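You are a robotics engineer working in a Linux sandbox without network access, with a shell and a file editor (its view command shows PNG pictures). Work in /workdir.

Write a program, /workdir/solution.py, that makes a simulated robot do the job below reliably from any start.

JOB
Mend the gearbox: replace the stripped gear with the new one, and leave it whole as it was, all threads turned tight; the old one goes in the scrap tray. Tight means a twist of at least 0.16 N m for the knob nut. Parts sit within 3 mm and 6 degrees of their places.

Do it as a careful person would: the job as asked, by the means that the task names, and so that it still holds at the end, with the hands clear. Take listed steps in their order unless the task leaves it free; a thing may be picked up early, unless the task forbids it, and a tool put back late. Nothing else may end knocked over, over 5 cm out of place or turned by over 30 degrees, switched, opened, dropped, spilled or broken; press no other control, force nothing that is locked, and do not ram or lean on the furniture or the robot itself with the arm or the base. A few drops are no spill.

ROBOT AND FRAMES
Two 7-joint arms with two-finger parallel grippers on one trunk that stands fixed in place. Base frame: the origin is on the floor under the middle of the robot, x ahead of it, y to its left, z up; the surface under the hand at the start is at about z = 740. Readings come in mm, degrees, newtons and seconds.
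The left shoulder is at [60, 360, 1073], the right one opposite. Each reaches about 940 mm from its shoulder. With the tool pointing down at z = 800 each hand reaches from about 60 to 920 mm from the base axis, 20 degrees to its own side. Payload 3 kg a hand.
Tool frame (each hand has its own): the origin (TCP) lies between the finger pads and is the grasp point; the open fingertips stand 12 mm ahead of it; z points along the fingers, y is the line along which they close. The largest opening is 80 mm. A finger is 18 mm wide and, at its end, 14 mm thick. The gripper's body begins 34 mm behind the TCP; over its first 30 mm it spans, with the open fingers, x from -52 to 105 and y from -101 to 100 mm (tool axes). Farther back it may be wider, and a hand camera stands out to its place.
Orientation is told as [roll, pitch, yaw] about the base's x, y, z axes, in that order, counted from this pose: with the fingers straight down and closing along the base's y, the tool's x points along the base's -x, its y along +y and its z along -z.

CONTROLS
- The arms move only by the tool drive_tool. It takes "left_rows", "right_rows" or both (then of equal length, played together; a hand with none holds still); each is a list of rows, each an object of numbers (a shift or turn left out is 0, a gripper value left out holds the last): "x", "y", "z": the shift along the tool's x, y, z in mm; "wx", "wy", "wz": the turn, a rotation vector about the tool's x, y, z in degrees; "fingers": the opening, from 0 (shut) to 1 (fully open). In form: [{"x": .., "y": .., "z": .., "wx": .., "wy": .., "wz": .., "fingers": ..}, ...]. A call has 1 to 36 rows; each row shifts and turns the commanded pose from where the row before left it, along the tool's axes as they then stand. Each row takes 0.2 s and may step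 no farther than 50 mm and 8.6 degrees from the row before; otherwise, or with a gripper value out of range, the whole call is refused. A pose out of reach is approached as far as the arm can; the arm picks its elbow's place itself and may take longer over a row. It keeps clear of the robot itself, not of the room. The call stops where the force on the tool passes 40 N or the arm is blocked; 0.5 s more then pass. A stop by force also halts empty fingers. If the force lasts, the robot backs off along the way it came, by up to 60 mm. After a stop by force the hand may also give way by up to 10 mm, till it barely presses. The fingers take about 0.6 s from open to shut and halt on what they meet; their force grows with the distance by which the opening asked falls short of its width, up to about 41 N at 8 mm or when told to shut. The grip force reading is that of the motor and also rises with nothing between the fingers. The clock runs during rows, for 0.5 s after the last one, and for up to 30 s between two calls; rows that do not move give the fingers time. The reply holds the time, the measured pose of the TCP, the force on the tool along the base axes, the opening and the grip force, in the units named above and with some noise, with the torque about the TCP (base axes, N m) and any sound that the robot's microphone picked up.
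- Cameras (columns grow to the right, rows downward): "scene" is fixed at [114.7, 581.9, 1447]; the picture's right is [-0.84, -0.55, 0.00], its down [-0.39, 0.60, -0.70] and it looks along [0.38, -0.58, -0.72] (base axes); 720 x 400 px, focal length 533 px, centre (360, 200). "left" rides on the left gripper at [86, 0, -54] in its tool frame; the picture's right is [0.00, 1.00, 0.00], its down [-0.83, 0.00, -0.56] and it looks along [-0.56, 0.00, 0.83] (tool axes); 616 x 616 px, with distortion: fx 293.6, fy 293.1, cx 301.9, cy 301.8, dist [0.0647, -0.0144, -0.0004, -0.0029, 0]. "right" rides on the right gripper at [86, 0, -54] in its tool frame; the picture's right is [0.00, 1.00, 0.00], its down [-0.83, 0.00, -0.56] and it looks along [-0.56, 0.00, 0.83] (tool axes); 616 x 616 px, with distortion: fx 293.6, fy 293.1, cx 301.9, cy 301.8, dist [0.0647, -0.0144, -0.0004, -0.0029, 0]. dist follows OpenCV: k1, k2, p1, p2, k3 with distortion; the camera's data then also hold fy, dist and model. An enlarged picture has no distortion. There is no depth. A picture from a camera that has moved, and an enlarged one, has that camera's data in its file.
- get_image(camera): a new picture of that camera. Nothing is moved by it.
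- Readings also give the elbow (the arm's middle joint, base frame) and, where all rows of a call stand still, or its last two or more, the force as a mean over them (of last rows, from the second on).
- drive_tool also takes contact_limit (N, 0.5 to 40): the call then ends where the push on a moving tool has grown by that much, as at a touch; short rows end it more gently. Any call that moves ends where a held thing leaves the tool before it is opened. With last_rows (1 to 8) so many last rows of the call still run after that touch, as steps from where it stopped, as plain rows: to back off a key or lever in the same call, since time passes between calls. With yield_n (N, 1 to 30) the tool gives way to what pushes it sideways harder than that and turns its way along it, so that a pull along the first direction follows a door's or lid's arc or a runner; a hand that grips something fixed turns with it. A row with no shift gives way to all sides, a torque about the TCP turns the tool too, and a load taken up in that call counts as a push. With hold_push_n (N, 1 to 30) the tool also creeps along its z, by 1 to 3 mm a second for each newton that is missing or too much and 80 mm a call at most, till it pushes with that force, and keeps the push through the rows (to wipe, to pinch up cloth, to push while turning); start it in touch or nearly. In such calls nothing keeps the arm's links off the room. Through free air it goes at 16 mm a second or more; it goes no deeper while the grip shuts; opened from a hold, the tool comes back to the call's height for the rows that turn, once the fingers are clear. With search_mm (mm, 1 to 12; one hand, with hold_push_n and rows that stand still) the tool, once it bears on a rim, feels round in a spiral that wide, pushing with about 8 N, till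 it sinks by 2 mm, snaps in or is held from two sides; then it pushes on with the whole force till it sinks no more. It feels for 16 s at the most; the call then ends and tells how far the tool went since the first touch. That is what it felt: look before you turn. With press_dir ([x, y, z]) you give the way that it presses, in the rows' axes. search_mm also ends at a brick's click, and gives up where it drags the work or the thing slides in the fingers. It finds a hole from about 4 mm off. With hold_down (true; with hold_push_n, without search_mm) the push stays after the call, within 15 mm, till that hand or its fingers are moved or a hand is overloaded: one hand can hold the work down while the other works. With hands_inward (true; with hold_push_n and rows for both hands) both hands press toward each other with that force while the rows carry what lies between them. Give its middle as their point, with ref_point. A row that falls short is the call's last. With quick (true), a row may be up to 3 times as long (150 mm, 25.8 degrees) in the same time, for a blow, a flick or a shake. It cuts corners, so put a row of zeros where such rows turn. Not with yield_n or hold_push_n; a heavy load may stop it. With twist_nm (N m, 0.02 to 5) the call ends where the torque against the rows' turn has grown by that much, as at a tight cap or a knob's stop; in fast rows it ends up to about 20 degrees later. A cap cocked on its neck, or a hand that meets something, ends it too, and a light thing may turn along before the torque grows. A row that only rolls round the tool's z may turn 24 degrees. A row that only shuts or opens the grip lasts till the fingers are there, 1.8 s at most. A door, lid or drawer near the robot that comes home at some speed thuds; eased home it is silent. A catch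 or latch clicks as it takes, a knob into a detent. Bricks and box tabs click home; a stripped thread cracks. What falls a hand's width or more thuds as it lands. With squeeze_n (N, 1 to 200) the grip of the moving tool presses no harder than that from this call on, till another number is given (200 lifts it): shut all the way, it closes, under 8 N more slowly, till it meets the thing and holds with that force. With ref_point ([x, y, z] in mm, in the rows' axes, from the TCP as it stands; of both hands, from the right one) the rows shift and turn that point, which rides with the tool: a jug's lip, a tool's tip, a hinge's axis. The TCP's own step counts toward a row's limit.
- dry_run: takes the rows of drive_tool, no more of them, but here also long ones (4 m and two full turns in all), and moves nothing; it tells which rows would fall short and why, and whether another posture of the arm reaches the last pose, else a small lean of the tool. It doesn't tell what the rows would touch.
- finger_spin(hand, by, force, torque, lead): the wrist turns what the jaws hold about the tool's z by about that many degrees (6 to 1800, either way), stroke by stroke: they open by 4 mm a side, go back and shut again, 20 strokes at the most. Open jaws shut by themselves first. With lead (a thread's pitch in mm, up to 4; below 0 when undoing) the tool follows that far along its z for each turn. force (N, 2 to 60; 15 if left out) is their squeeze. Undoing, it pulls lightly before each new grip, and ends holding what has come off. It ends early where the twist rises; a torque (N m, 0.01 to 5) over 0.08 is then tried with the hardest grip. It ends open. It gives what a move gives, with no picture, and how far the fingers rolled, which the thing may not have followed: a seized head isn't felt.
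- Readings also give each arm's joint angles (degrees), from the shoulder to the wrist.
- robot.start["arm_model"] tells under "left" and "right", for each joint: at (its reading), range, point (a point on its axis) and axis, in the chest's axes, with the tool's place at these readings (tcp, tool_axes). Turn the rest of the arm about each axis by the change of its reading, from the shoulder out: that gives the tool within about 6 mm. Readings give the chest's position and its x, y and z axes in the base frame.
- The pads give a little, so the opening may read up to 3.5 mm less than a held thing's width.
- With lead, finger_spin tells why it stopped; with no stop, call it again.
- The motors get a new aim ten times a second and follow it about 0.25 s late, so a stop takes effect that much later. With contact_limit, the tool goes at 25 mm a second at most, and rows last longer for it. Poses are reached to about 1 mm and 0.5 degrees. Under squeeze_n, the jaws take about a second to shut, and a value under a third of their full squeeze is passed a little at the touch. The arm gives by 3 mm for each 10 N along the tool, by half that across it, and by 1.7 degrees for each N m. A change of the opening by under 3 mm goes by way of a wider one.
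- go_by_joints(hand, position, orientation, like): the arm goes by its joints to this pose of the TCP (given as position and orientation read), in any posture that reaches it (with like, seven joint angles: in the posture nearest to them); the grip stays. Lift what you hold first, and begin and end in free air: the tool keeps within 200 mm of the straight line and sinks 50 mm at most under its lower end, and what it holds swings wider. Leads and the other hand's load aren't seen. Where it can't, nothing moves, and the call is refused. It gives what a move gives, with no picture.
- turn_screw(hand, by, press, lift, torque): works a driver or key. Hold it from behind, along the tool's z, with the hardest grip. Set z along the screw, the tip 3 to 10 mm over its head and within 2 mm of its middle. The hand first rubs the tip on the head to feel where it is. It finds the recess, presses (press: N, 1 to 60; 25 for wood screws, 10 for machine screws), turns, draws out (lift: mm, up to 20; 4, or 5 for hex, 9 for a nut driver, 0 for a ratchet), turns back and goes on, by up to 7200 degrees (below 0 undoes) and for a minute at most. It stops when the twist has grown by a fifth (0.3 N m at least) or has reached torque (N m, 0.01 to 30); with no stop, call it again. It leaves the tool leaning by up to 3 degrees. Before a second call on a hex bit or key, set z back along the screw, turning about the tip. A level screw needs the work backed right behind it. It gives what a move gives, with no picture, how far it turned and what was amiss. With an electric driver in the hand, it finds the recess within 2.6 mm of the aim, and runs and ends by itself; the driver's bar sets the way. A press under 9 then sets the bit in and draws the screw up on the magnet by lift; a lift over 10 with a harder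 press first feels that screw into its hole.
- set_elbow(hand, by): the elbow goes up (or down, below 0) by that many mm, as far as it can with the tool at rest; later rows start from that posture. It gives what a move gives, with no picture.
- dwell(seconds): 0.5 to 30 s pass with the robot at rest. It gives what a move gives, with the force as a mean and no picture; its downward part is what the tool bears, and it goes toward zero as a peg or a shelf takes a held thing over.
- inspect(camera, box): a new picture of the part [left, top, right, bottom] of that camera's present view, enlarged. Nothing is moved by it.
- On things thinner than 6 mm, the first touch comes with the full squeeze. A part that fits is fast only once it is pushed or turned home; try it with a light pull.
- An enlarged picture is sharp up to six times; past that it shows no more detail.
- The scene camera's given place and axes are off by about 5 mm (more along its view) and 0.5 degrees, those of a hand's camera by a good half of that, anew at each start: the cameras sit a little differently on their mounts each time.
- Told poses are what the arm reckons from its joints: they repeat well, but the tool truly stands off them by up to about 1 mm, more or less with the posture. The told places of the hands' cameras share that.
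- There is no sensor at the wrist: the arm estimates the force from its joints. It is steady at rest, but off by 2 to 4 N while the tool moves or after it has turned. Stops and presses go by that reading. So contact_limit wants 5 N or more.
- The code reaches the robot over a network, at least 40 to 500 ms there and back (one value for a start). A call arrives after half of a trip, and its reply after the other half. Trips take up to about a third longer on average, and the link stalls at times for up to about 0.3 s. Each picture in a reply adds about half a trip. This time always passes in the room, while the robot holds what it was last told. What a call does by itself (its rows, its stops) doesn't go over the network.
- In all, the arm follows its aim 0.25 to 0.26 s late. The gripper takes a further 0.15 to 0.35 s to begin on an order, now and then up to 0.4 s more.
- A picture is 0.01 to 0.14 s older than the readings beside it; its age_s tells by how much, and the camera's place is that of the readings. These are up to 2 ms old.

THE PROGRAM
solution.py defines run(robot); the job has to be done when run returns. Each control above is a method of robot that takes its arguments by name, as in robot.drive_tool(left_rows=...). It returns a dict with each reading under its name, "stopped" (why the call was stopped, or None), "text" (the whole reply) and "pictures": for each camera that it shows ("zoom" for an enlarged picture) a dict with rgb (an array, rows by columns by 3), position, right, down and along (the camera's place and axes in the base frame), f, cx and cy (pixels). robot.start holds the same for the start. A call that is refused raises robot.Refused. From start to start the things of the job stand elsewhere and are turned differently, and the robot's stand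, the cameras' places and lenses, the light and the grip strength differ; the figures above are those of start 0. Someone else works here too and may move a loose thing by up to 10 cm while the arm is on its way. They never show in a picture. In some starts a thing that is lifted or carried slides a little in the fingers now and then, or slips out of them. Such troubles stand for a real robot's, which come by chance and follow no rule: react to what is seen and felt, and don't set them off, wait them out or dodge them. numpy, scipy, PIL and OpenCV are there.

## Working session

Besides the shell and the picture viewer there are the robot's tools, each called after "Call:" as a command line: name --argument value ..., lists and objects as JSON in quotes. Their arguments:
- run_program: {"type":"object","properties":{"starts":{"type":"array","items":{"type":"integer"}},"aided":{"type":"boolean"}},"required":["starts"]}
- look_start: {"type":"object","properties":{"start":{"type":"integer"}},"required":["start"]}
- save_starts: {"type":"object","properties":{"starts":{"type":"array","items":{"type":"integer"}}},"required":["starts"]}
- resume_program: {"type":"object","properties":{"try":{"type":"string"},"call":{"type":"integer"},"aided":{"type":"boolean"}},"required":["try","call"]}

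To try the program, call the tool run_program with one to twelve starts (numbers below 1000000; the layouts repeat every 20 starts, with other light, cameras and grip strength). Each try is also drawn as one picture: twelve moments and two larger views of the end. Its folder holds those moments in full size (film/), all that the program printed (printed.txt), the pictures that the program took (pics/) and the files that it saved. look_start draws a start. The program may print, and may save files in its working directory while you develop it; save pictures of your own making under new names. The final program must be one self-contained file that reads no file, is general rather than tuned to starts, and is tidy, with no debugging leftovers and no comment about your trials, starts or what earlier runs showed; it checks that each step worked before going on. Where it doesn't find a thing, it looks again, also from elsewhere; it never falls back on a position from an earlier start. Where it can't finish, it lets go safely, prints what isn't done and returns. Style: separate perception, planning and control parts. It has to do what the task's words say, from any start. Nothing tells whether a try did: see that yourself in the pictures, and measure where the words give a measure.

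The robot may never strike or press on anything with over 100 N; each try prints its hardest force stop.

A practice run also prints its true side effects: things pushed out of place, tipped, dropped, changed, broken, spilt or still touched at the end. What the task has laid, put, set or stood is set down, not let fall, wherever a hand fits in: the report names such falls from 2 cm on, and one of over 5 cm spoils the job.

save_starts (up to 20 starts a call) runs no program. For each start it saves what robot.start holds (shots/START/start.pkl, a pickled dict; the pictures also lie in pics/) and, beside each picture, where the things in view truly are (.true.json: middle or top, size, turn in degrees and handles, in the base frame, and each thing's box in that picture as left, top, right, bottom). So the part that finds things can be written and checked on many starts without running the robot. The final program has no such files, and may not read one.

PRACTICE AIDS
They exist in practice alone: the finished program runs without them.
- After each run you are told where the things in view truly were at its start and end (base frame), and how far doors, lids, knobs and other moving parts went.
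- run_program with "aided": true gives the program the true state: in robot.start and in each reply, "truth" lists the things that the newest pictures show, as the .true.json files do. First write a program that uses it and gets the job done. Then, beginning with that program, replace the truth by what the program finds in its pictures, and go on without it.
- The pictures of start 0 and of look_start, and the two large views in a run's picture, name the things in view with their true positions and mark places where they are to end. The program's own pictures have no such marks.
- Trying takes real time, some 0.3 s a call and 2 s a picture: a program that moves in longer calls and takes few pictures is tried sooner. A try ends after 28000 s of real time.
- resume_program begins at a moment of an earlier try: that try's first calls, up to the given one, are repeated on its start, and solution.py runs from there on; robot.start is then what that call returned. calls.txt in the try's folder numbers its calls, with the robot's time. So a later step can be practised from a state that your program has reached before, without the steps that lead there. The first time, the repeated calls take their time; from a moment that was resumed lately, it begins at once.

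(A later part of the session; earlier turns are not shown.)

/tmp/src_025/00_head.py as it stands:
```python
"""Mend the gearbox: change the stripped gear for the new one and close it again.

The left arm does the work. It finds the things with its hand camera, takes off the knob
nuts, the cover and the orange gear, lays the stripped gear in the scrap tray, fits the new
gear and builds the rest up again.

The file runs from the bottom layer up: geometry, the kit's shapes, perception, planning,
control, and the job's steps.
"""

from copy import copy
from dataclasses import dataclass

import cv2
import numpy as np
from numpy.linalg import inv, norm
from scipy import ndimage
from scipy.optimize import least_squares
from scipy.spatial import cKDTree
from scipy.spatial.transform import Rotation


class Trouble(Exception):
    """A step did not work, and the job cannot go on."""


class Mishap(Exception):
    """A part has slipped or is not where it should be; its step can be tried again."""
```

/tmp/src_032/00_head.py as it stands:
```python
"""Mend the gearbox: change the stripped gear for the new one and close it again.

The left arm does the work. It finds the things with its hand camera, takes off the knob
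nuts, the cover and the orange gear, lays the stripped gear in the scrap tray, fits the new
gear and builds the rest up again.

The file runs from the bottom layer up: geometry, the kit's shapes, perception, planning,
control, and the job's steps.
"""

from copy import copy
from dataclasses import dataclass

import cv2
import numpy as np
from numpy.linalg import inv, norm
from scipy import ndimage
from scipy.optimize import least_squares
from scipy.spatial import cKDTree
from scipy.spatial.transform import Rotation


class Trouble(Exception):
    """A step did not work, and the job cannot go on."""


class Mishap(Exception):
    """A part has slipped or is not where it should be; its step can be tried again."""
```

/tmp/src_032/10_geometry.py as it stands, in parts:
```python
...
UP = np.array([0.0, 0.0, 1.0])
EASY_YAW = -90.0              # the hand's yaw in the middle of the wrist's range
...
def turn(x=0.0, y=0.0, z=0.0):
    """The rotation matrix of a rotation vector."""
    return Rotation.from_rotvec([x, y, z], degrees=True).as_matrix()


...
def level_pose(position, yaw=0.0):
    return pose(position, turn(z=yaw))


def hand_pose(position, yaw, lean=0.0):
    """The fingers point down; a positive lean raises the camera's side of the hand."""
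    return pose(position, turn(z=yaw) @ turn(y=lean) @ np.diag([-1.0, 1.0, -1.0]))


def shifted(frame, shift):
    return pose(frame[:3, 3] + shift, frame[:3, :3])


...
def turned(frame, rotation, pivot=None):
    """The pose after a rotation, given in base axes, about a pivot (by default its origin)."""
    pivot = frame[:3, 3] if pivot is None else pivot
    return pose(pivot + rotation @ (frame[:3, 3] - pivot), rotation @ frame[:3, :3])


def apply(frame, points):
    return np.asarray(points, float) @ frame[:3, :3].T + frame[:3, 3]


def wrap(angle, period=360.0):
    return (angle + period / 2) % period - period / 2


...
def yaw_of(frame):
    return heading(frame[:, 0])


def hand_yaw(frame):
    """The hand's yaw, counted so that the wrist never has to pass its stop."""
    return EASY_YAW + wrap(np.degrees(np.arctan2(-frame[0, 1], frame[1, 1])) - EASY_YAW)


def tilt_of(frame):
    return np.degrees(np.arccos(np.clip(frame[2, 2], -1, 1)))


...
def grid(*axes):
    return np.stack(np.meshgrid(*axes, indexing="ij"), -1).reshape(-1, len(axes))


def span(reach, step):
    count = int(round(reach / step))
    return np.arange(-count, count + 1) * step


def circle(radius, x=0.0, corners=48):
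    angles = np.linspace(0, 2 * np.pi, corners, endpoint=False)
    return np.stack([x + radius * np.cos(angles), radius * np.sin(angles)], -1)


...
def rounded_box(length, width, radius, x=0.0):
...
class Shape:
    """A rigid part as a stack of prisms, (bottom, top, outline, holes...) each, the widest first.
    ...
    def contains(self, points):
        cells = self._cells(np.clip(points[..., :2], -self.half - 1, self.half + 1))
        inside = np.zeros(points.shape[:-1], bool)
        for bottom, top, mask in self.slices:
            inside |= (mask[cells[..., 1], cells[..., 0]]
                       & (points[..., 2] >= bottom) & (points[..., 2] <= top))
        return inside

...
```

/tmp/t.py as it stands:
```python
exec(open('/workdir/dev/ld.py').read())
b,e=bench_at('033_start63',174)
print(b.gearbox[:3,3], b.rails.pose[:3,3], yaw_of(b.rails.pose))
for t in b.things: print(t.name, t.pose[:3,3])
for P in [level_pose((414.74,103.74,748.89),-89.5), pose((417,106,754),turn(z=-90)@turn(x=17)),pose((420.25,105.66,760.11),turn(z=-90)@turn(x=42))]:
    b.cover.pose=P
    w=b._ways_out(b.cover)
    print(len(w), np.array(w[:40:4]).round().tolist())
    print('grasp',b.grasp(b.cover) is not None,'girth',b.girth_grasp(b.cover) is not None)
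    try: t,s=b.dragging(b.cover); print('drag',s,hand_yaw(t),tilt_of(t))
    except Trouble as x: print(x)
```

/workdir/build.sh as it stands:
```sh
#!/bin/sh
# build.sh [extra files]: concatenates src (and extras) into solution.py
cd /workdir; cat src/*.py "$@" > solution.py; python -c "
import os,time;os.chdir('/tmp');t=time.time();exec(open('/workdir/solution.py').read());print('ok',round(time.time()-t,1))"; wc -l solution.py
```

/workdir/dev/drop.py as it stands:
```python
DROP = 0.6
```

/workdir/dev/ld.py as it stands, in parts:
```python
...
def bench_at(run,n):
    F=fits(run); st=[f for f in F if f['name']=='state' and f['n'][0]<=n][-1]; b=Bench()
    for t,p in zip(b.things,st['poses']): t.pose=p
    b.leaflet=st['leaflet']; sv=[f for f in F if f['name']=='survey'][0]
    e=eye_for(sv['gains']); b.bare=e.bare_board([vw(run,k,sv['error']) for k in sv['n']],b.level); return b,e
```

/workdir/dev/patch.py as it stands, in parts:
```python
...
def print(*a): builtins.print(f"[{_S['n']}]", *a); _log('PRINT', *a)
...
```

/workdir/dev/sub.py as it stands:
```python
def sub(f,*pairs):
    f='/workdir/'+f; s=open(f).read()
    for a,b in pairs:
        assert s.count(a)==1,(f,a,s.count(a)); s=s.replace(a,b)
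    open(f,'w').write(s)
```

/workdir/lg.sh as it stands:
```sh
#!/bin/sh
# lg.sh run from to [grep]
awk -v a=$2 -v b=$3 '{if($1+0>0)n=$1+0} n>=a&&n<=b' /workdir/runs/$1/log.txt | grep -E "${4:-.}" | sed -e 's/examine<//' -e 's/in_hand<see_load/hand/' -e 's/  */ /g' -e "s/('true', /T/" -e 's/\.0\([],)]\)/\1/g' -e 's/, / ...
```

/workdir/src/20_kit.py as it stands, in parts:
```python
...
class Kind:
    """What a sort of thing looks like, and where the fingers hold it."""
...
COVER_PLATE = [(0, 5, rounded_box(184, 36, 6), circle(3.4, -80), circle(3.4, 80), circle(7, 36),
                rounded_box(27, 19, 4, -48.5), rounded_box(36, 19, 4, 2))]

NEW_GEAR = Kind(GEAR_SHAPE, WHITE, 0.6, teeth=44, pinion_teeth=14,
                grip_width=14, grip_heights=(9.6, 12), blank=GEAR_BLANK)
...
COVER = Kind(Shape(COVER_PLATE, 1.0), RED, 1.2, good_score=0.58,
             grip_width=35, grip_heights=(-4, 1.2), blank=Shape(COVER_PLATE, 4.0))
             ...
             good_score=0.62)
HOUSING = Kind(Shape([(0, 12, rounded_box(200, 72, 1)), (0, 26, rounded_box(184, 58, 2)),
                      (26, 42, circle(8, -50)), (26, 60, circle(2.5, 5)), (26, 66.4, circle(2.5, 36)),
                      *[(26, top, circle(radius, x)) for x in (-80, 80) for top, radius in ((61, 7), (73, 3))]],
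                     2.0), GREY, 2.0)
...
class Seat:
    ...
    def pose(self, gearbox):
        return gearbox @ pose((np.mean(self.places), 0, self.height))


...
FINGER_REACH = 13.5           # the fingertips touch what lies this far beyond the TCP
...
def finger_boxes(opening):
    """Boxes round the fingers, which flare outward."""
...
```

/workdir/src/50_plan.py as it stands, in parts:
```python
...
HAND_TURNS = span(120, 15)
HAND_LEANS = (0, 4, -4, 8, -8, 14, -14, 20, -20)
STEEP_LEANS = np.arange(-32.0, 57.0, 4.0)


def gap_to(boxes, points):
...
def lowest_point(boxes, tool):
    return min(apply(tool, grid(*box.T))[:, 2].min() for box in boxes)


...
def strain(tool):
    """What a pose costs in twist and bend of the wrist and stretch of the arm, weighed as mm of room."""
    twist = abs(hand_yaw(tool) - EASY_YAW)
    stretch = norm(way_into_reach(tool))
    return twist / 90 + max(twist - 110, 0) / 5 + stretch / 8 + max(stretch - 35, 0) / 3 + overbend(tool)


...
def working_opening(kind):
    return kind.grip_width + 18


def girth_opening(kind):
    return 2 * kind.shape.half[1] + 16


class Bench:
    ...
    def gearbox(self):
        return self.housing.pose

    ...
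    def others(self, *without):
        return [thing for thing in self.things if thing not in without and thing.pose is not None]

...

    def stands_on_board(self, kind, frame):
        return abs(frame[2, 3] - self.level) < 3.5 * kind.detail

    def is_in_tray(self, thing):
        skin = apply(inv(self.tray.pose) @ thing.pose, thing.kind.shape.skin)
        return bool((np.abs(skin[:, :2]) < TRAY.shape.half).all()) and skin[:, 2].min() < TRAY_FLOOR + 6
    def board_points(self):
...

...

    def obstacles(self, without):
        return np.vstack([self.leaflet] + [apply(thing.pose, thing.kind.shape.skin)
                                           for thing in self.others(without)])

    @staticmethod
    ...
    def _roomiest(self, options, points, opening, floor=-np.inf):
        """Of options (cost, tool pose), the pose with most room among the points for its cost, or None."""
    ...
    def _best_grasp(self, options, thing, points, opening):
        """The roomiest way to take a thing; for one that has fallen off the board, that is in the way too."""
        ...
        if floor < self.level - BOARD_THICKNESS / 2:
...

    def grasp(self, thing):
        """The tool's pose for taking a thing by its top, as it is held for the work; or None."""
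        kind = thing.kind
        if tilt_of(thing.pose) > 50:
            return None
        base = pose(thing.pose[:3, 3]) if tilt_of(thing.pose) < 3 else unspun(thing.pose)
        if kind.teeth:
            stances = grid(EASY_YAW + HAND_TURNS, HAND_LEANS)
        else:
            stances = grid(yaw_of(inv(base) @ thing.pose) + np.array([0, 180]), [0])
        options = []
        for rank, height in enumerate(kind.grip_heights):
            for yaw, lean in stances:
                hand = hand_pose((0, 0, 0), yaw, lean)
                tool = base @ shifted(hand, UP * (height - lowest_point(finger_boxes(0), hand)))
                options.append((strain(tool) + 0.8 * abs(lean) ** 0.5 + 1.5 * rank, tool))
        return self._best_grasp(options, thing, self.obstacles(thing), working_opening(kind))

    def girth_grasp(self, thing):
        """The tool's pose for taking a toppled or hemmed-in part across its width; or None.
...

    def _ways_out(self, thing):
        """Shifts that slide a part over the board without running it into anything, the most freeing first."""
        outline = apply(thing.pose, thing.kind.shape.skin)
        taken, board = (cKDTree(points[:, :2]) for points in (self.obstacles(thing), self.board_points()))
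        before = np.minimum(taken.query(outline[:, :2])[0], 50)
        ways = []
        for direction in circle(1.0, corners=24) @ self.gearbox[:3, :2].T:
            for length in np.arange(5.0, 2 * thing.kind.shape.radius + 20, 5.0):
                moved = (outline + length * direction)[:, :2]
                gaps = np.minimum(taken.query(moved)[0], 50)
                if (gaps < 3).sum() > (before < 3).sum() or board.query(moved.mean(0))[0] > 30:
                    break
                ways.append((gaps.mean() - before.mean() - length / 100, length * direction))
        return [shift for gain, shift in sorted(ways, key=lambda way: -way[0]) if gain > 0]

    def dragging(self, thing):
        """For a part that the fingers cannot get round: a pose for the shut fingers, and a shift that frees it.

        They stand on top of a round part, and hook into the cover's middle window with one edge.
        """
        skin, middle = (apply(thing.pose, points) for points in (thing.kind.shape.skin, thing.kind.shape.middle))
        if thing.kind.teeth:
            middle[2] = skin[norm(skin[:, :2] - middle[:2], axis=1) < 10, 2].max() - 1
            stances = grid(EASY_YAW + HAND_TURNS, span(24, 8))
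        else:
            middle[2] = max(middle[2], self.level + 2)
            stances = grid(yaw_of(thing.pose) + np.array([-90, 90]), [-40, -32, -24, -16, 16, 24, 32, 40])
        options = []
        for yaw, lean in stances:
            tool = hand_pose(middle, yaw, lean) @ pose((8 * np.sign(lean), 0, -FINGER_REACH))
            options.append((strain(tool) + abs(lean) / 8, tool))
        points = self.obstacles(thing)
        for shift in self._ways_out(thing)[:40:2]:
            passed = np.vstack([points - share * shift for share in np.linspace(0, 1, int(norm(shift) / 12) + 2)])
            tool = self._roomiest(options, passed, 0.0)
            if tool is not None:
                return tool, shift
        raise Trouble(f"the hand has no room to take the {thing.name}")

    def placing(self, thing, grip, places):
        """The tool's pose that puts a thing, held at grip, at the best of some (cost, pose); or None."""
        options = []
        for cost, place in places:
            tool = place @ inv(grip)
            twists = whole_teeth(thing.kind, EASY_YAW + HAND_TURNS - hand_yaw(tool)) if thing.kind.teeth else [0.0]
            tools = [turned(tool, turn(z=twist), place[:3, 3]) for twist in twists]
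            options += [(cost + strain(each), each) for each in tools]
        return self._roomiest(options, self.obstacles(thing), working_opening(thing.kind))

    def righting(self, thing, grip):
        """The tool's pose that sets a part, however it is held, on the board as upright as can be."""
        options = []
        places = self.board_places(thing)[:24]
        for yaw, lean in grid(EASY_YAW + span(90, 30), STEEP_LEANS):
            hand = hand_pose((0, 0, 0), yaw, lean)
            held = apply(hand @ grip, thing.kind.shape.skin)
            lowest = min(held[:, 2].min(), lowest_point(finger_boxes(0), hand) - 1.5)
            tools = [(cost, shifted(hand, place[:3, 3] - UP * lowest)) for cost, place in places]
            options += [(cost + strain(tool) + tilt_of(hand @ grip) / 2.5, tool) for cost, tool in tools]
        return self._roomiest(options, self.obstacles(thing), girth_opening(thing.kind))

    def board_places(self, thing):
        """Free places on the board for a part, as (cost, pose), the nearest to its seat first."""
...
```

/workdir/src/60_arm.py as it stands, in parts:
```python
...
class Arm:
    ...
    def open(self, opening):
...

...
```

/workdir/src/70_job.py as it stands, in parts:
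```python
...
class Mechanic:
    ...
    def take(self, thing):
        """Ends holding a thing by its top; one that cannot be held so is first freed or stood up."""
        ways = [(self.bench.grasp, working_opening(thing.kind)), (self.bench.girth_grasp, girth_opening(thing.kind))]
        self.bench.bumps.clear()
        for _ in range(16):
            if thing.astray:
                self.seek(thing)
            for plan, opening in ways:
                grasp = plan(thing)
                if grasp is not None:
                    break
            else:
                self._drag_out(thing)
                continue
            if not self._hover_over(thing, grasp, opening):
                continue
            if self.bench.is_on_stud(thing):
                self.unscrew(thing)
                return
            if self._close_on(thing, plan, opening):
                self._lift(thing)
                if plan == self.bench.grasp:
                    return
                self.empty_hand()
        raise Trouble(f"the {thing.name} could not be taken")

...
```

```bash
cd /workdir && python - <<'E'
exec(open('dev/sub.py').read())
sub('src/50_plan.py',
("""        for direction in circle(1.0, corners=24) @ self.gearbox[:3, :2].T:
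            for length in np.arange(5.0, 2 * thing.kind.shape.radius + 20, 5.0):
                moved = (outline + length * direction)[:, :2]
                gaps = np.minimum(taken.query(moved)[0], 50)
                if (gaps < 3).sum() > (before < 3).sum() or board.query(moved.mean(0))[0] > 30:
                    break
""","""        for direction in circle(1.0, corners=24) @ self.gearbox[:3, :2].T:
            contacts = (before < 3).sum()
            for length in np.arange(5.0, 2 * thing.kind.shape.radius + 20, 5.0):
                moved = (outline + length * direction)[:, :2]
                gaps = np.minimum(taken.query(moved)[0], 50)
                if (gaps < 3).sum() > 1.1 * contacts or board.query(moved.mean(0))[0] > 30:
                    break
                contacts = min(contacts, (gaps < 3).sum())
"""))
E
python /tmp/t.py
```

```text
[462.39 100.24 749.66] [347.03  80.   749.01] -90.01080370761291
gearbox [462.39 100.24 749.66]
knob nut [462.85 265.61 749.67]
knob nut [387.91 -34.75 749.77]
cover [462.11 100.52 810.23]
orange gear [462.39  64.24 799.66]
stripped gear [462.39  95.24 789.66]
new gear [377.41 214.22 749.95]
blue gear [462.39 124.24 779.66]
scrap tray [ 477.31 -134.67  748.64]
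cover rest [347.03  80.   749.01]
112 [[0.0, 200.0, 0.0], [0.0, 180.0, 0.0], [0.0, 160.0, 0.0], [0.0, 140.0, 0.0], [-21.0, -21.0, 0.0], [-17.0, -10.0, 0.0], [-14.0, -14.0, 0.0], [-13.0, -7.0, 0.0], [-11.0, -11.0, 0.0], [-10.0, -39.0, 0.0]]
grasp False girth False
the hand has no room to take the cover
122 [[0.0, 200.0, 0.0], [0.0, 180.0, 0.0], [0.0, 160.0, 0.0], [0.0, 140.0, 0.0], [-21.0, -21.0, 0.0], [-17.0, -10.0, 0.0], [-14.0, -14.0, 0.0], [-15.0, 0.0, 0.0], [-11.0, -11.0, 0.0], [-14.0, 14.0, 0.0]]
grasp False girth False
drag [  0.02 200.     0.  ] 0.0 148.0
131 [[0.0, 200.0, 0.0], [0.0, 180.0, 0.0], [0.0, 160.0, 0.0], [0.0, 140.0, 0.0], [-28.0, -28.0, 0.0], [0.0, 125.0, 0.0], [-18.0, -30.0, 0.0], [-14.0, -4.0, 0.0], [-13.0, -22.0, 0.0], [-11.0, -11.0, 0.0]]
grasp False girth False
drag [  0.02 200.     0.  ] -180.0 148.0
```

```bash
cd /workdir && python - <<'E'
import cv2,numpy as np
ims=[cv2.resize(cv2.imread(f'runs/038_start63/pics/{n}_zoom.png'),(620,620)) for n in (233,248,249,258)]
cv2.imwrite('pics/a.png',np.vstack([np.hstack(ims[:2]),np.hstack(ims[2:])]))
E
```

```text
(no output)
```

View /workdir/pics/a.png

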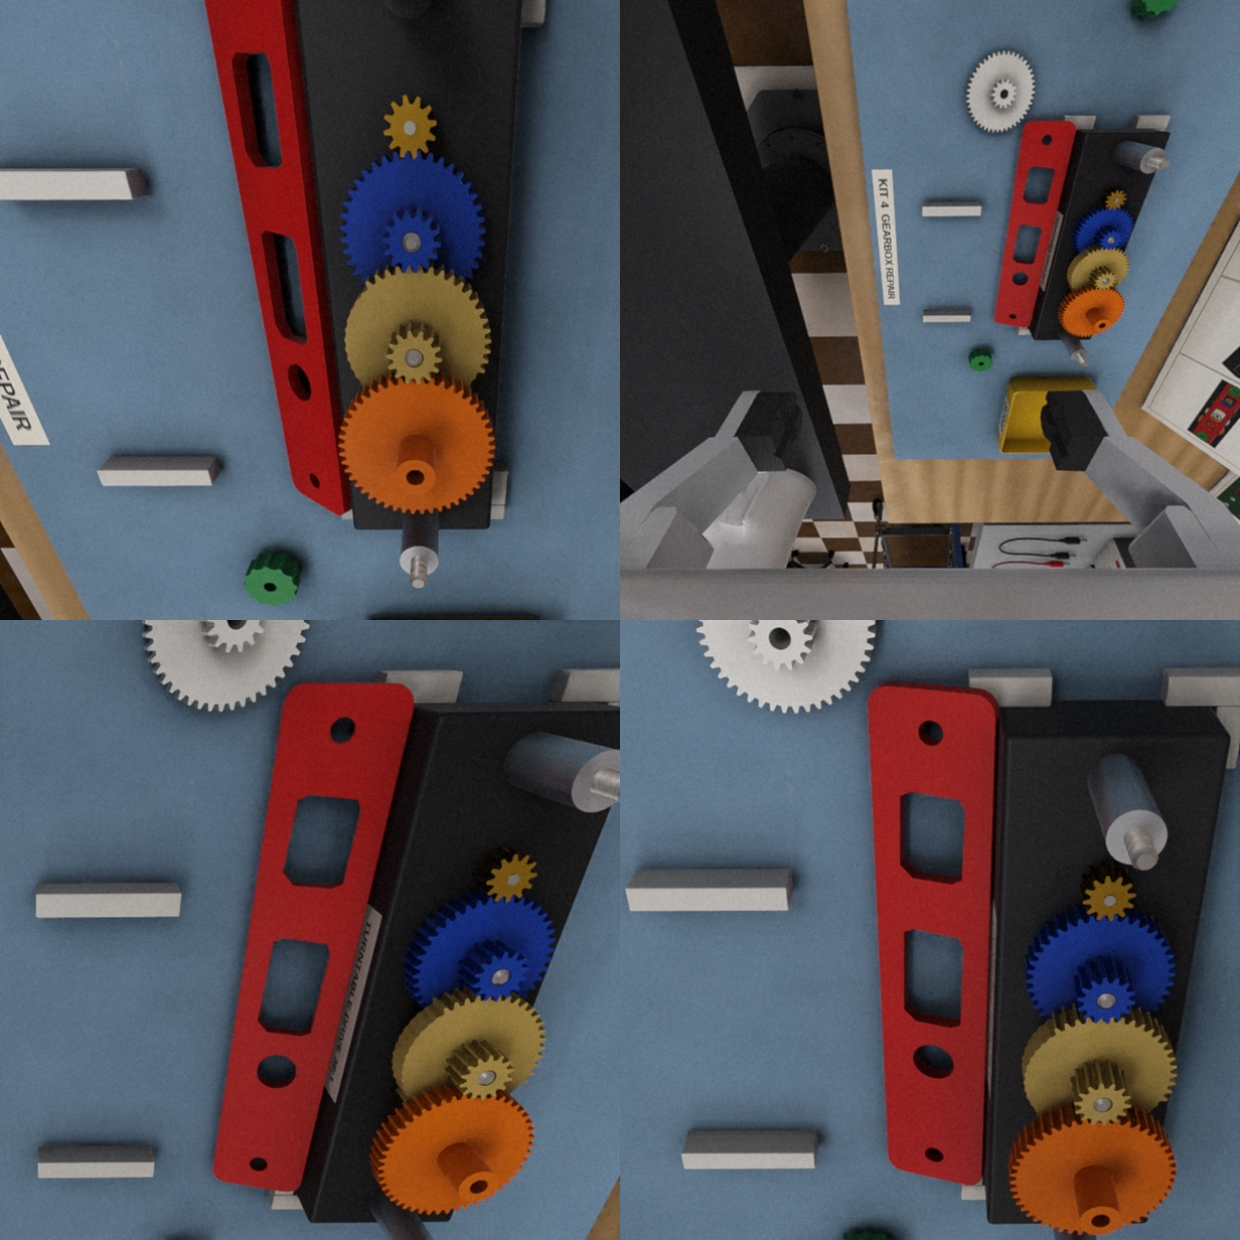

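```bash
cd /workdir && python - <<'E'
exec(open('dev/sub.py').read())
s=open('src/50_plan.py').read()
a=s.index("    def _ways_out(self, thing):"); b=s.index("    def placing(self, thing, grip, places):")
new='''    def _ways_out(self, thing):
        """Shifts that slide a part over the board without running it into anything, the most freeing first."""
        shape, skins = thing.kind.shape, self._skins(thing)
        outline, held = apply(thing.pose, shape.skin)[:, :2], norm(shape.skin[:, :2], axis=1) < 26
        taken, board = (cKDTree(points[:, :2]) for points in (np.vstack(skins), self.board_points()))
        owners = np.repeat(np.arange(len(skins)), [len(skin) for skin in skins])

        def room_and_contacts(shift):
            gaps, nearest = taken.query(outline + shift[:2])
            return np.minimum(gaps[held], 35).mean(), np.bincount(owners[nearest[gaps < 3]], minlength=len(skins))

        ways = []
        for direction in circle(1.0, corners=24) @ self.gearbox[:3, :2].T:
            room_before, fewest = room_and_contacts(0 * direction)
            for shift in np.outer(np.arange(5.0, 2 * shape.radius + 20, 5.0), direction):
                room, contacts = room_and_contacts(shift)
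                if (contacts > 1.1 * fewest).any() or board.query(outline.mean(0) + shift[:2])[0] > 30:
                    break
                fewest = np.minimum(fewest, contacts)
                ways.append((room - room_before - norm(shift) / 40, shift))
        return [shift for gain, shift in sorted(ways, key=lambda way: -way[0]) if gain > 0]

    def dragging(self, thing):
        """For a part that the fingers cannot get round: a pose for the shut fingers, and a shift that frees it.

        They stand on top of a round part, and hook into the cover's middle window with one edge.
        """
        skin, middle = (apply(thing.pose, points) for points in (thing.kind.shape.skin, thing.kind.shape.middle))
        if thing.kind.teeth:
            height, inset = skin[norm(skin[:, :2] - middle[:2], axis=1) < 10, 2].max() - 1.2, 8
            stances = grid(EASY_YAW + HAND_TURNS, span(24, 8))
        else:
            height, inset = max(middle[2] - 3, self.level + 1.8), 4
            stances = grid(yaw_of(thing.pose) + np.array([-90, 90]), [-40, -32, -24, -16, 16, 24, 32, 40])
        options = []
        for yaw, lean in stances:
            hand = hand_pose(middle, yaw, lean) @ pose((inset * np.sign(lean), 0, -FINGER_REACH))
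            tool = shifted(hand, UP * (height - lowest_point(finger_boxes(0), hand)))
            options.append((strain(tool) + abs(lean) / 8, tool))
        points, ways = self.obstacles(thing), self._ways_out(thing)
        for shift in ways[::len(ways) // 30 + 1]:
            passed = np.vstack([points - share * shift for share in np.linspace(0, 1, int(norm(shift) / 12) + 2)])
            tool = self._roomiest(options, passed, 0.0)
            if tool is not None:
                return tool, shift
        raise Trouble(f"the hand has no room to take the {thing.name}")

'''
open('src/50_plan.py','w').write(s[:a]+new+s[b:])
sub('src/50_plan.py',("""    def obstacles(self, without):
        return np.vstack([self.leaflet] + [apply(thing.pose, thing.kind.shape.skin)
                                           for thing in self.others(without)])
""","""    def _skins(self, without):
        return [self.leaflet] + [apply(thing.pose, thing.kind.shape.skin) for thing in self.others(without)]

    def obstacles(self, without):
        return np.vstack(self._skins(without))
"""))
sub('src/20_kit.py',("""HOUSING = Kind(Shape([(0, 12, rounded_box(200, 72, 1)), (0, 26, rounded_box(184, 58, 2)),
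""","""HOUSING = Kind(Shape([(0, 26, rounded_box(184, 58, 2)), *[(0, 12, rounded_box(30, 72, 1, x)) for x in (-85, 85)],
"""))
E
cat >> /tmp/t.py <<'E'
for x in (410,405,400,395,392,390,388):
    b.cover.pose=level_pose((x,104,749.66),-90); t0=time.time()
    print(x,'grasp',b.grasp(b.cover) is not None,'girth',b.girth_grasp(b.cover) is not None,end=' ')
    try: t,s=b.dragging(b.cover); print('drag',s,hand_yaw(t),tilt_of(t),time.time()-t0)
    except Trouble as x: print(x)
E
python /tmp/t.py
```

```text
[462.39 100.24 749.66] [347.03  80.   749.01] -90.01080370761291
gearbox [462.39 100.24 749.66]
knob nut [462.85 265.61 749.67]
knob nut [387.91 -34.75 749.77]
cover [462.11 100.52 810.23]
orange gear [462.39  64.24 799.66]
stripped gear [462.39  95.24 789.66]
new gear [377.41 214.22 749.95]
blue gear [462.39 124.24 779.66]
scrap tray [ 477.31 -134.67  748.64]
cover rest [347.03  80.   749.01]
27 [[-21.0, -21.0, 0.0], [-17.0, -10.0, 0.0], [-13.0, -7.0, 0.0], [-8.0, -13.0, 0.0], [-5.0, -19.0, 0.0], [-4.0, -14.0, 0.0], [-1.0, -5.0, 0.0]]
grasp False girth False
drag [-21.21 -21.21   0.  ] -179.5 164.00000000000003
27 [[-21.0, -21.0, 0.0], [-17.0, -10.0, 0.0], [-13.0, -7.0, 0.0], [-9.0, -5.0, 0.0], [-6.0, -24.0, 0.0], [-4.0, -2.0, 0.0], [-3.0, -4.0, 0.0]]
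grasp False girth False
drag [-21.21 -21.21   0.  ] -180.0 164.00000000000003
53 [[-28.0, -28.0, 0.0], [-22.0, -12.0, 0.0], [-18.0, -30.0, 0.0], [-15.0, -26.0, 0.0], [0.0, 170.0, 0.0], [-11.0, -11.0, 0.0], [0.0, 155.0, 0.0], [-8.0, -13.0, 0.0], [-6.0, -24.0, 0.0], [-5.0, -19.0, 0.0]]
grasp False girth False
drag [-28.29 -28.28   0.  ] 0.0 164.00000000000003
410 grasp False girth False drag [-17.68 -17.68   0.  ] 0.0 164.00000000000003 0.4207119941711426
405 grasp False girth False drag [-12.5  -21.65   0.  ] -180.0 164.00000000000003 0.42233729362487793
400 grasp False girth False drag [ -7.77 -28.98   0.  ] 0.0 164.00000000000003 0.42064905166625977
395 grasp False girth False drag [ -0. -20.   0.] 0.0 164.00000000000003 0.39970970153808594
392 grasp False girth False drag [ -0. -20.   0.] 0.0 164.00000000000003 0.4010758399963379
390 grasp False girth False drag [ -0. -20.   0.] 0.0 164.00000000000003 0.4023611545562744
388 grasp False girth False drag [ -0. -20.   0.] 0.0 164.00000000000003 0.4027574062347412
```

```bash
cd /workdir && python - <<'E'
exec(open('dev/sub.py').read())
s=open('src/50_plan.py').read()
a=s.index("    def _ways_out(self, thing):"); b=s.index("    def placing(self, thing, grip, places):")
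new='''    def bar_grasp(self, cover):
        """The tool's pose for pinching the bar between the cover's windows with the fingers' corners; or None."""
        options = []
        for yaw, lean in grid([-90, 90], [-32, -24, -16, 16, 24, 32]):
            hand = hand_pose((COVER_BAR_PLACE, 0, 0), yaw, lean) @ pose((5 * np.sign(lean), 0, -FINGER_REACH))
            tool = cover.pose @ shifted(hand, UP * (0.8 - lowest_point(finger_boxes(0), hand)))
            options.append((strain(tool) + (abs(lean) + 180 - tilt_of(tool)) / 16, tool))
        return self._best_grasp(options, cover, self.obstacles(cover), BAR_OPENING)

    def ways_to_take(self, thing):
        """The plans for taking a thing, the best first, each with the fingers' opening."""
        ways = [(self.grasp, working_opening(thing.kind)), (self.girth_grasp, girth_opening(thing.kind))]
        return ways + [(self.bar_grasp, BAR_OPENING)] if thing is self.cover else ways

    def _ways_out(self, thing):
        """Shifts that slide a part over the board without running it into anything, the most freeing first."""
        outline, skins = apply(thing.pose, thing.kind.shape.skin)[:, :2], self._skins(thing)
        taken, board = (cKDTree(points[:, :2]) for points in (np.vstack(skins), self.board_points()))
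        owners = np.repeat(np.arange(len(skins)), [len(skin) for skin in skins])

        def room_and_contacts(shift):
            gaps, nearest = taken.query(outline + shift[:2])
            return np.minimum(gaps, 50).mean(), np.bincount(owners[nearest[gaps < 3]], minlength=len(skins))

        ways = []
        room_before, contacts_before = room_and_contacts(np.zeros(3))
        for direction in circle(1.0, corners=24) @ self.gearbox[:3, :2].T:
            for shift in np.outer(np.arange(5.0, 2 * thing.kind.shape.radius + 20, 5.0), direction):
                room, contacts = room_and_contacts(shift)
                if (contacts > contacts_before).any() or board.query(outline.mean(0) + shift[:2])[0] > 30:
                    break
                ways.append((room - room_before - norm(shift) / 100, shift))
        return [shift for gain, shift in sorted(ways, key=lambda way: -way[0]) if gain > 0]

    def dragging(self, thing):
        """For a part that the fingers cannot get round: where they stand on it, and a shift that frees it."""
        skin, top = (apply(thing.pose, points) for points in (thing.kind.shape.skin, thing.kind.shape.middle))
        top[2] = skin[norm(skin[:, :2] - top[:2], axis=1) < 10, 2].max() - 1
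        options = []
        for yaw, lean in grid(EASY_YAW + HAND_TURNS, span(24, 8)):
            tool = hand_pose(top, yaw, lean) @ pose((8 * np.sign(lean), 0, -FINGER_REACH))
            options.append((strain(tool) + abs(lean) / 8, tool))
        points, ways = self.obstacles(thing), self._ways_out(thing)
        for shift in ways[::len(ways) // 30 + 1]:
            passed = np.vstack([points - share * shift for share in np.linspace(0, 1, int(norm(shift) / 12) + 2)])
            tool = self._roomiest(options, passed, 0.0)
            if tool is not None:
                return tool, shift
        raise Trouble(f"the hand has no room to take the {thing.name}")

'''
open('src/50_plan.py','w').write(s[:a]+new+s[b:])
sub('src/50_plan.py',("STEEP_LEANS = np.arange(-32.0, 57.0, 4.0)\n","STEEP_LEANS = np.arange(-32.0, 57.0, 4.0)\nBAR_OPENING = COVER_BAR_WIDTH + 12\n"),
("""            hand = hand_pose((0, 0, 0), yaw, lean)
            held = apply(hand @ grip, thing.kind.shape.skin)
""","""            hand = hand_pose((0, 0, 0), yaw, lean)
            if thing is self.cover:
                hand = turned(hand, turn(z=wrap(yaw_of(self.gearbox) - yaw_of(hand @ grip), 180)))
            held = apply(hand @ grip, thing.kind.shape.skin)
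"""))
sub('src/20_kit.py',("""                rounded_box(27, 19, 4, -48.5), rounded_box(36, 19, 4, 2))]
""","""                rounded_box(27, 19, 4, -48.5), rounded_box(36, 19, 4, 2))]
COVER_BAR_PLACE, COVER_BAR_WIDTH = -25.5, 19.0      # between the two windows
"""))
sub('src/70_job.py',("""        ways = [(self.bench.grasp, working_opening(thing.kind)), (self.bench.girth_grasp, girth_opening(thing.kind))]
""",""),("for plan, opening in ways:","for plan, opening in self.bench.ways_to_take(thing):"))
sub('src/50_plan.py',("""    def stands_on_board(self, kind, frame):
        return abs(frame[2, 3] - self.level) < 3.5 * kind.detail
""","""    def stands_on_board(self, kind, frame):
        \"\"\"Whether a level pose can be true: at the board's height, and not reaching well into the gearbox.\"\"\"
        gearbox = apply(inv(frame) @ self.gearbox, HOUSING.shape.skin) * [*(1 + 3 / kind.shape.half), 1]
        return abs(frame[2, 3] - self.level) < 3.5 * kind.detail and not kind.shape.contains(gearbox).any()
"""))
E
cat > /tmp/t.py <<'E'
exec(open('/workdir/dev/ld.py').read())
b,e=bench_at('033_start63',174)
Ps=[level_pose((414.74,103.74,748.89),-89.5),level_pose((414.92,105.65,753.18),-90.9), pose((417,106,754),turn(z=-90)@turn(x=17)),pose((420.25,105.66,760.11),turn(z=-90)@turn(x=42))]
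Ps+=[level_pose((x,104,749.66),-90) for x in (408,405,400,395,390)]
for P in Ps:
    b.cover.pose=P; t=b.bar_grasp(b.cover)
    print(P[:3,3],b.stands_on_board(COVER,P),'grasp',b.grasp(b.cover) is not None,'girth',b.girth_grasp(b.cover) is not None, None if t is None else (t[:3,3],hand_yaw(t),t[:3,2]))
    if t is not None:
        r=b.righting(b.cover,inv(t)@P); Q=r@inv(t)@P; print('   ->',Q[:3,3],yaw_of(Q),tilt_of(Q),hand_yaw(r),r[:3,2],end=' '); b.cover.pose=Q; print(b.grasp(b.cover) is not None)
print(sorted(set(HOUSING.shape.skin[np.abs(HOUSING.shape.skin[:,1])>32][:,2])))
E
python /tmp/t.py
```

```text
[414.74 103.74 748.89] False grasp False girth False None
[414.92 105.65 753.18] False grasp False girth False (array([416.41, 131.13, 769.58]), np.float64(-0.9000000000000341), array([ 0.28, -0.  , -0.96]))
   -> [ 311.28 -150.25  750.36] -90.00447151072129 0.0 -0.004471510721316463 [ 0.28 -0.   -0.96] True
[417. 106. 754.] False grasp False girth False (array([411.17, 131.5 , 769.36]), np.float64(0.0), array([ 0.02,  0.  , -1.  ]))
   -> [538.47  74.74 750.36] -90.00447151072129 8.537736462515939e-07 -0.004471510721316463 [-0.28  0.   -0.96] False
[420.25 105.66 760.11] False grasp False girth False (array([410.85, 131.16, 774.9 ]), np.float64(0.0), array([ 0.17,  0.  , -0.98]))
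   -> [ 309.46 -150.25  750.36] -90.00447151072127 0.0 -0.0044715107212596195 [-0.53  0.   -0.85] True
[408.   104.   749.66] True grasp False girth False (array([409.09, 129.5 , 766.06]), np.float64(-179.99999999999997), array([ 0.28,  0.  , -0.96]))
   -> [538.48 125.74 750.36] 89.99552848927874 0.0 -0.0044715107212596195 [-0.28  0.   -0.96] False
[405.   104.   749.66] True grasp False girth False (array([406.09, 129.5 , 766.06]), np.float64(-179.99999999999997), array([ 0.28,  0.  , -0.96]))
   -> [538.48 125.74 750.36] 89.99552848927874 0.0 -0.0044715107212596195 [-0.28  0.   -0.96] False
[400.   104.   749.66] True grasp False girth False (array([401.09, 129.5 , 766.06]), np.float64(-179.99999999999997), array([ 0.28,  0.  , -0.96]))
   -> [538.48 125.74 750.36] 89.99552848927874 0.0 -0.0044715107212596195 [-0.28  0.   -0.96] False
[395.   104.   749.66] True grasp False girth False (array([396.09, 129.5 , 766.06]), np.float64(-179.99999999999997), array([ 0.28,  0.  , -0.96]))
   -> [538.48 125.74 750.36] 89.99552848927874 0.0 -0.0044715107212596195 [-0.28  0.   -0.96] False
[390.   104.   749.66] True grasp False girth False (array([391.09, 129.5 , 766.06]), np.float64(-179.99999999999997), array([ 0.28,  0.  , -0.96]))
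   -> [538.48 125.74 750.36] 89.99552848927874 0.0 -0.0044715107212596195 [-0.28  0.   -0.96] False
[np.float64(0.0), np.float64(7.0), np.float64(12.0)]
```

```bash
cd /workdir && python - <<'E'
exec(open('dev/sub.py').read())
sub('src/50_plan.py',("""        options = []
        places = self.board_places(thing)[:24]
""","""        handy = (entry for entry in self.board_places(thing) if self.grasp(replace(thing, pose=entry[1])) is not None)
        places, options = list(islice(handy, 24)), []
"""),("""            lowest = min(held[:, 2].min(), lowest_point(finger_boxes(0), hand) - 1.5)
            tools = [(cost, shifted(hand, place[:3, 3] - UP * lowest)) for cost, place in places]
""","""            foot = np.append(held[:, :2].mean(0), min(held[:, 2].min(), lowest_point(finger_boxes(0), hand) - 1.5))
            tools = [(cost, shifted(hand, place[:3, 3] - foot)) for cost, place in places]
"""))
sub('src/00_head.py',("from dataclasses import dataclass\n","from dataclasses import dataclass, replace\nfrom itertools import islice\n"))
E
time python /tmp/t.py; python dev/mkresume.py 033_start63 174 4 3; ./build.sh dev/patch.py dev/resume.py
```

```text
[414.74 103.74 748.89] False grasp False girth False None
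[414.92 105.65 753.18] False grasp False girth False (array([416.41, 131.13, 769.58]), np.float64(-0.9000000000000341), array([ 0.28, -0.  , -0.96]))
   -> [ 312.37 -125.8   750.36] -90.00447151072129 0.0 -0.004471510721316463 [ 0.28 -0.   -0.96] True
[417. 106. 754.] False grasp False girth False (array([411.17, 131.5 , 769.36]), np.float64(0.0), array([ 0.02,  0.  , -1.  ]))
   -> [ 312.37 -125.8   750.36] -90.00447151072129 8.537736462515939e-07 -0.004471510721316463 [-0.28  0.   -0.96] True
[420.25 105.66 760.11] False grasp False girth False (array([410.85, 131.16, 774.9 ]), np.float64(0.0), array([ 0.17,  0.  , -0.98]))
   -> [ 312.37 -125.8   750.36] -90.00447151072129 0.0 -0.004471510721316463 [-0.53  0.   -0.85] True
[408.   104.   749.66] True grasp False girth False (array([409.09, 129.5 , 766.06]), np.float64(-179.99999999999997), array([ 0.28,  0.  , -0.96]))
   -> [ 312.37 -123.7   750.36] 89.99552848927874 0.0 -0.0044715107212596195 [-0.28  0.   -0.96] True
[405.   104.   749.66] True grasp False girth False (array([406.09, 129.5 , 766.06]), np.float64(-179.99999999999997), array([ 0.28,  0.  , -0.96]))
   -> [ 312.37 -123.7   750.36] 89.99552848927874 0.0 -0.0044715107212596195 [-0.28  0.   -0.96] True
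[400.   104.   749.66] True grasp False girth False (array([401.09, 129.5 , 766.06]), np.float64(-179.99999999999997), array([ 0.28,  0.  , -0.96]))
   -> [ 312.37 -123.7   750.36] 89.99552848927874 0.0 -0.0044715107212596195 [-0.28  0.   -0.96] True
[395.   104.   749.66] True grasp False girth False (array([396.09, 129.5 , 766.06]), np.float64(-179.99999999999997), array([ 0.28,  0.  , -0.96]))
   -> [ 312.37 -123.7   750.36] 89.99552848927874 0.0 -0.0044715107212596195 [-0.28  0.   -0.96] True
[390.   104.   749.66] True grasp False girth False (array([391.09, 129.5 , 766.06]), np.float64(-179.99999999999997), array([ 0.28,  0.  , -0.96]))
   -> [ 312.37 -123.7   750.36] 89.99552848927874 0.0 -0.0044715107212596195 [-0.28  0.   -0.96] True
[np.float64(0.0), np.float64(7.0), np.float64(12.0)]
[0] ok 0.3
2032 solution.py
real	0m9.348s
user	0m9.545s
sys	0m0.063s
```

Call:
resume_program --try "033_start63" --call 176 --aided true

```text
start 63: the program ran to its end; ended at 448 s after 65 calls; force stops 0; side effects: none; picture: runs/039_start63/film.png
truly, at the start (base frame, mm): blue gear middle [463.0, 124.0, 789.0], turned -90.0 degrees; new gear middle [378.0, 214.0, 759.0], turned 122.0 degrees; orange gear middle [463.0, 64.0, 812.0], turned -90.0 degrees; gearbox cover middle [463.0, 100.0, 813.0], turned -90.0 degrees; knob nut middle [463.0, 180.0, 824.0], turned -90.0 degrees; knob nut middle [463.0, 20.0, 824.0], turned -90.0 degrees; stripped gear middle [463.0, 95.0, 799.0], turned -90.0 degrees; scrap tray top [478.0, -135.0, 754.0], turned -90.0 degrees; scrap tray middle [478.0, -135.0, 763.0], turned -90.0 degrees; gearbox leaflet middle [705.0, 72.0, 873.0], turned -87.0 degrees; gearbox base middle [463.0, 100.0, 786.0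], turned -90.0 degrees; gearbox repair board middle [428.0, 100.0, 751.0], turned -90.0 degrees
truly, at the end (base frame, mm): blue gear middle [463.0, 124.0, 789.0], turned -90.0 degrees; new gear middle [378.0, 214.0, 759.0], turned 122.0 degrees; orange gear middle [463.0, 64.0, 812.0], turned -90.0 degrees; gearbox cover middle [338.0, 107.0, 764.0], turned -90.0 degrees; knob nut middle [464.0, 265.0, 758.0], turned -69.0 degrees; knob nut middle [388.0, -35.0, 758.0], turned -70.0 degrees; stripped gear middle [463.0, 95.0, 799.0], turned -89.0 degrees; scrap tray top [478.0, -135.0, 754.0], turned -90.0 degrees; gearbox base middle [463.0, 100.0, 786.0], turned -90.0 degrees; gearbox repair board middle [428.0, 100.0, 751.0], turned -90.0 degrees; scrap tray middle [478.0, -135.0, 763.0], turned -90.0 degrees; black patch lead middle [548.0, -643.0, 743.0]; gearbox leaflet middle [705.0, 72.0, 873.0], turned -87.0 degrees; black patch plug middle [649.0, -598.0, 746.0], turned -90.0 degrees
[62] The gearbox is mended, and the stripped gear lies in the scrap tray.
```

```bash
cd /workdir && W=170 ./lg.sh 039_start63 20 62 | grep -v 'go<travel' | head -60
```

```text
20 ANY COVER [420.29,105.75,760.03] y-89.8 t41.5 s0.91 cpu10.0 [([419,106,764],-90,42)]
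23 FIT see<_hover_over COVER [419.89,106.15,760.82] y-90.1 t42.2 s0.60 T[419,106,764],-90,42)
27 feel_to<_close_on<take [409.6,131.1,775.2] [0.4,-10.2,-0.2] F [-0.6,-0.2,-0.9] Tz -0.04 w 31.2 g 0.1 
28 FIT see<_close_on COVER [420.33,106.26,761.03] y-89.8 t41.8 s0.80 T[419,106,764],-90,42)
29 settle<_close_on<take [411.9,131.3,776.6] [0.3,-10.2,-0.3] F [-0.7,-0.2,-1.5] Tz -0.2 w 31.2 g 0.1 
30 settle<_close_on<take [411,132.2,775.4] [0.4,-10.2,-0.3] F [-0.1,-1.1,-0.9] Tz -0.21 w 31.2 g 0.1 
31 settle<_close_on<take [410.1,131.5,775.4] [0,-10.6,0.3] F [-0.4,-1.1,-0.9] Tz -0.13 w 31.2 g 0.0 
32 settle<_close_on<take [411.2,131.4,776.5] [0.3,-10.2,-0.3] F [-0.7,-1.2,-0.4] Tz -0.12 w 31.2 g 0.1 
33 _set_fingers<close<_close_on [411.1,131.5,776.3] [0.4,-10.2,-0.3] F [-0.9,-0.9,-0.8] Tz -0.09 w 17.1 g 40.5 
34 feel_to<_lift<take [411.3,131.4,802.1] [0.4,-10.2,-0.3] F [1.8,-2.2,-2.1] Tz 0.04 w 17.1 g 41.1 
35 FIT hand<_lift COVER [420.23,106.32,787.14] y-90.0 t40.9 s0.86 T[419,106,790],-90,41)
39 feel_to<empty_hand<take [316.2,-100.3,768] [-0.1,31.9,-0.5] F [-0.9,2.6,-1.9] Tz 0.13 w 17.1 g 41.0 
40 _set_fingers<open<_let_go [316.2,-100.3,768] [-0.1,31.9,-0.5] F [-0.8,2.9,-1.5] Tz 0.15 w 35.0 g 0.1 
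41 go<rise<_let_go [316.2,-100.6,799.8] [-0.1,31.8,-0.5] F [-1.5,2.3,-2.7] Tz -0.11 w 35.0 g 0.1 
45 FIT spot<_search_round COVER [312.69,-125.39,748.94] y-90.0 t0.0 s0.94 T[313,-125,752],-90,0)
48 FIT see<_hover_over COVER [312.84,-125.2,749.27] y-90.0 t0.1 s0.91 T[313,-125,752],-90,0)
49 feel_to<_close_on<take [312.4,-124.8,764.6] [-0.2,-0.3,-89.8] F [0.3,-1,1.2] Tz -0.16 w 52.4 g 0.0 
50 FIT see<_close_on COVER [312.77,-125.23,749.21] y-90.0 t0.1 s0.90 T[313,-125,752],-90,0)
51 settle<_close_on<take [312.9,-125.7,763.4] [-0.2,0.4,-90.2] F [0.9,-0.6,1.1] Tz -0.2 w 52.4 g 0.0 
52 _set_fingers<close<_close_on [312.9,-125.7,763.5] [-0.2,0.4,-90.3] F [1.3,-0.9,1.5] Tz -0.21 w 34.6 g 41.3 
53 feel_to<_lift<take [313,-125.3,789.6] [-0.2,0.4,-90.3] F [-0.1,0.6,-0.5] Tz -0.03 w 34.6 g 41.0 
54 FIT hand<_lift COVER [312.13,-124.79,775.16] y-90.0 t0.2 s0.87 T[313,-125,779],-90,0)
57 FIT hand<_lower_onto COVER [336.86,106.53,781.97] y-90.0 t0.1 s0.82 T[338,107,786],-90,0)
58 feel_to<_lower_onto<park [337.7,106.8,775.7] [0.2,0.4,-90.3] F [-0.4,-0.6,0] Tz 0.09 w 34.6 g 40.5 
59 FIT hand<_lower_onto COVER [337.09,107.31,761.48] y-90.0 t0.2 s0.87 T[338,107,765],-90,0)
60 _set_fingers<open<_let_go [337.6,106.8,774.5] [0.1,0.4,-90.2] F [0.2,-0.8,-0.4] Tz -0.03 w 52.4 g 0.1 
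61 go<rise<_let_go [337.7,106.8,806.7] [0.3,0.3,-90.2] F [-1.5,-1.5,-0.5] Tz 0.04 w 52.4 g 0.0 
62 FIT see<park COVER [336.98,107.21,761.33] y-90.0 t0.1 s0.91 T[338,107,764],-90,0)
PRINT The gearbox is mended,and the stripped gear lies in the scrap tray.
```

```bash
cd /workdir && rm -rf /tmp/src_039 && cp -r src /tmp/src_039 && ./build.sh dev/patch.py dev/drop.py
```

```text
[0] ok 0.5
2016 solution.py
```

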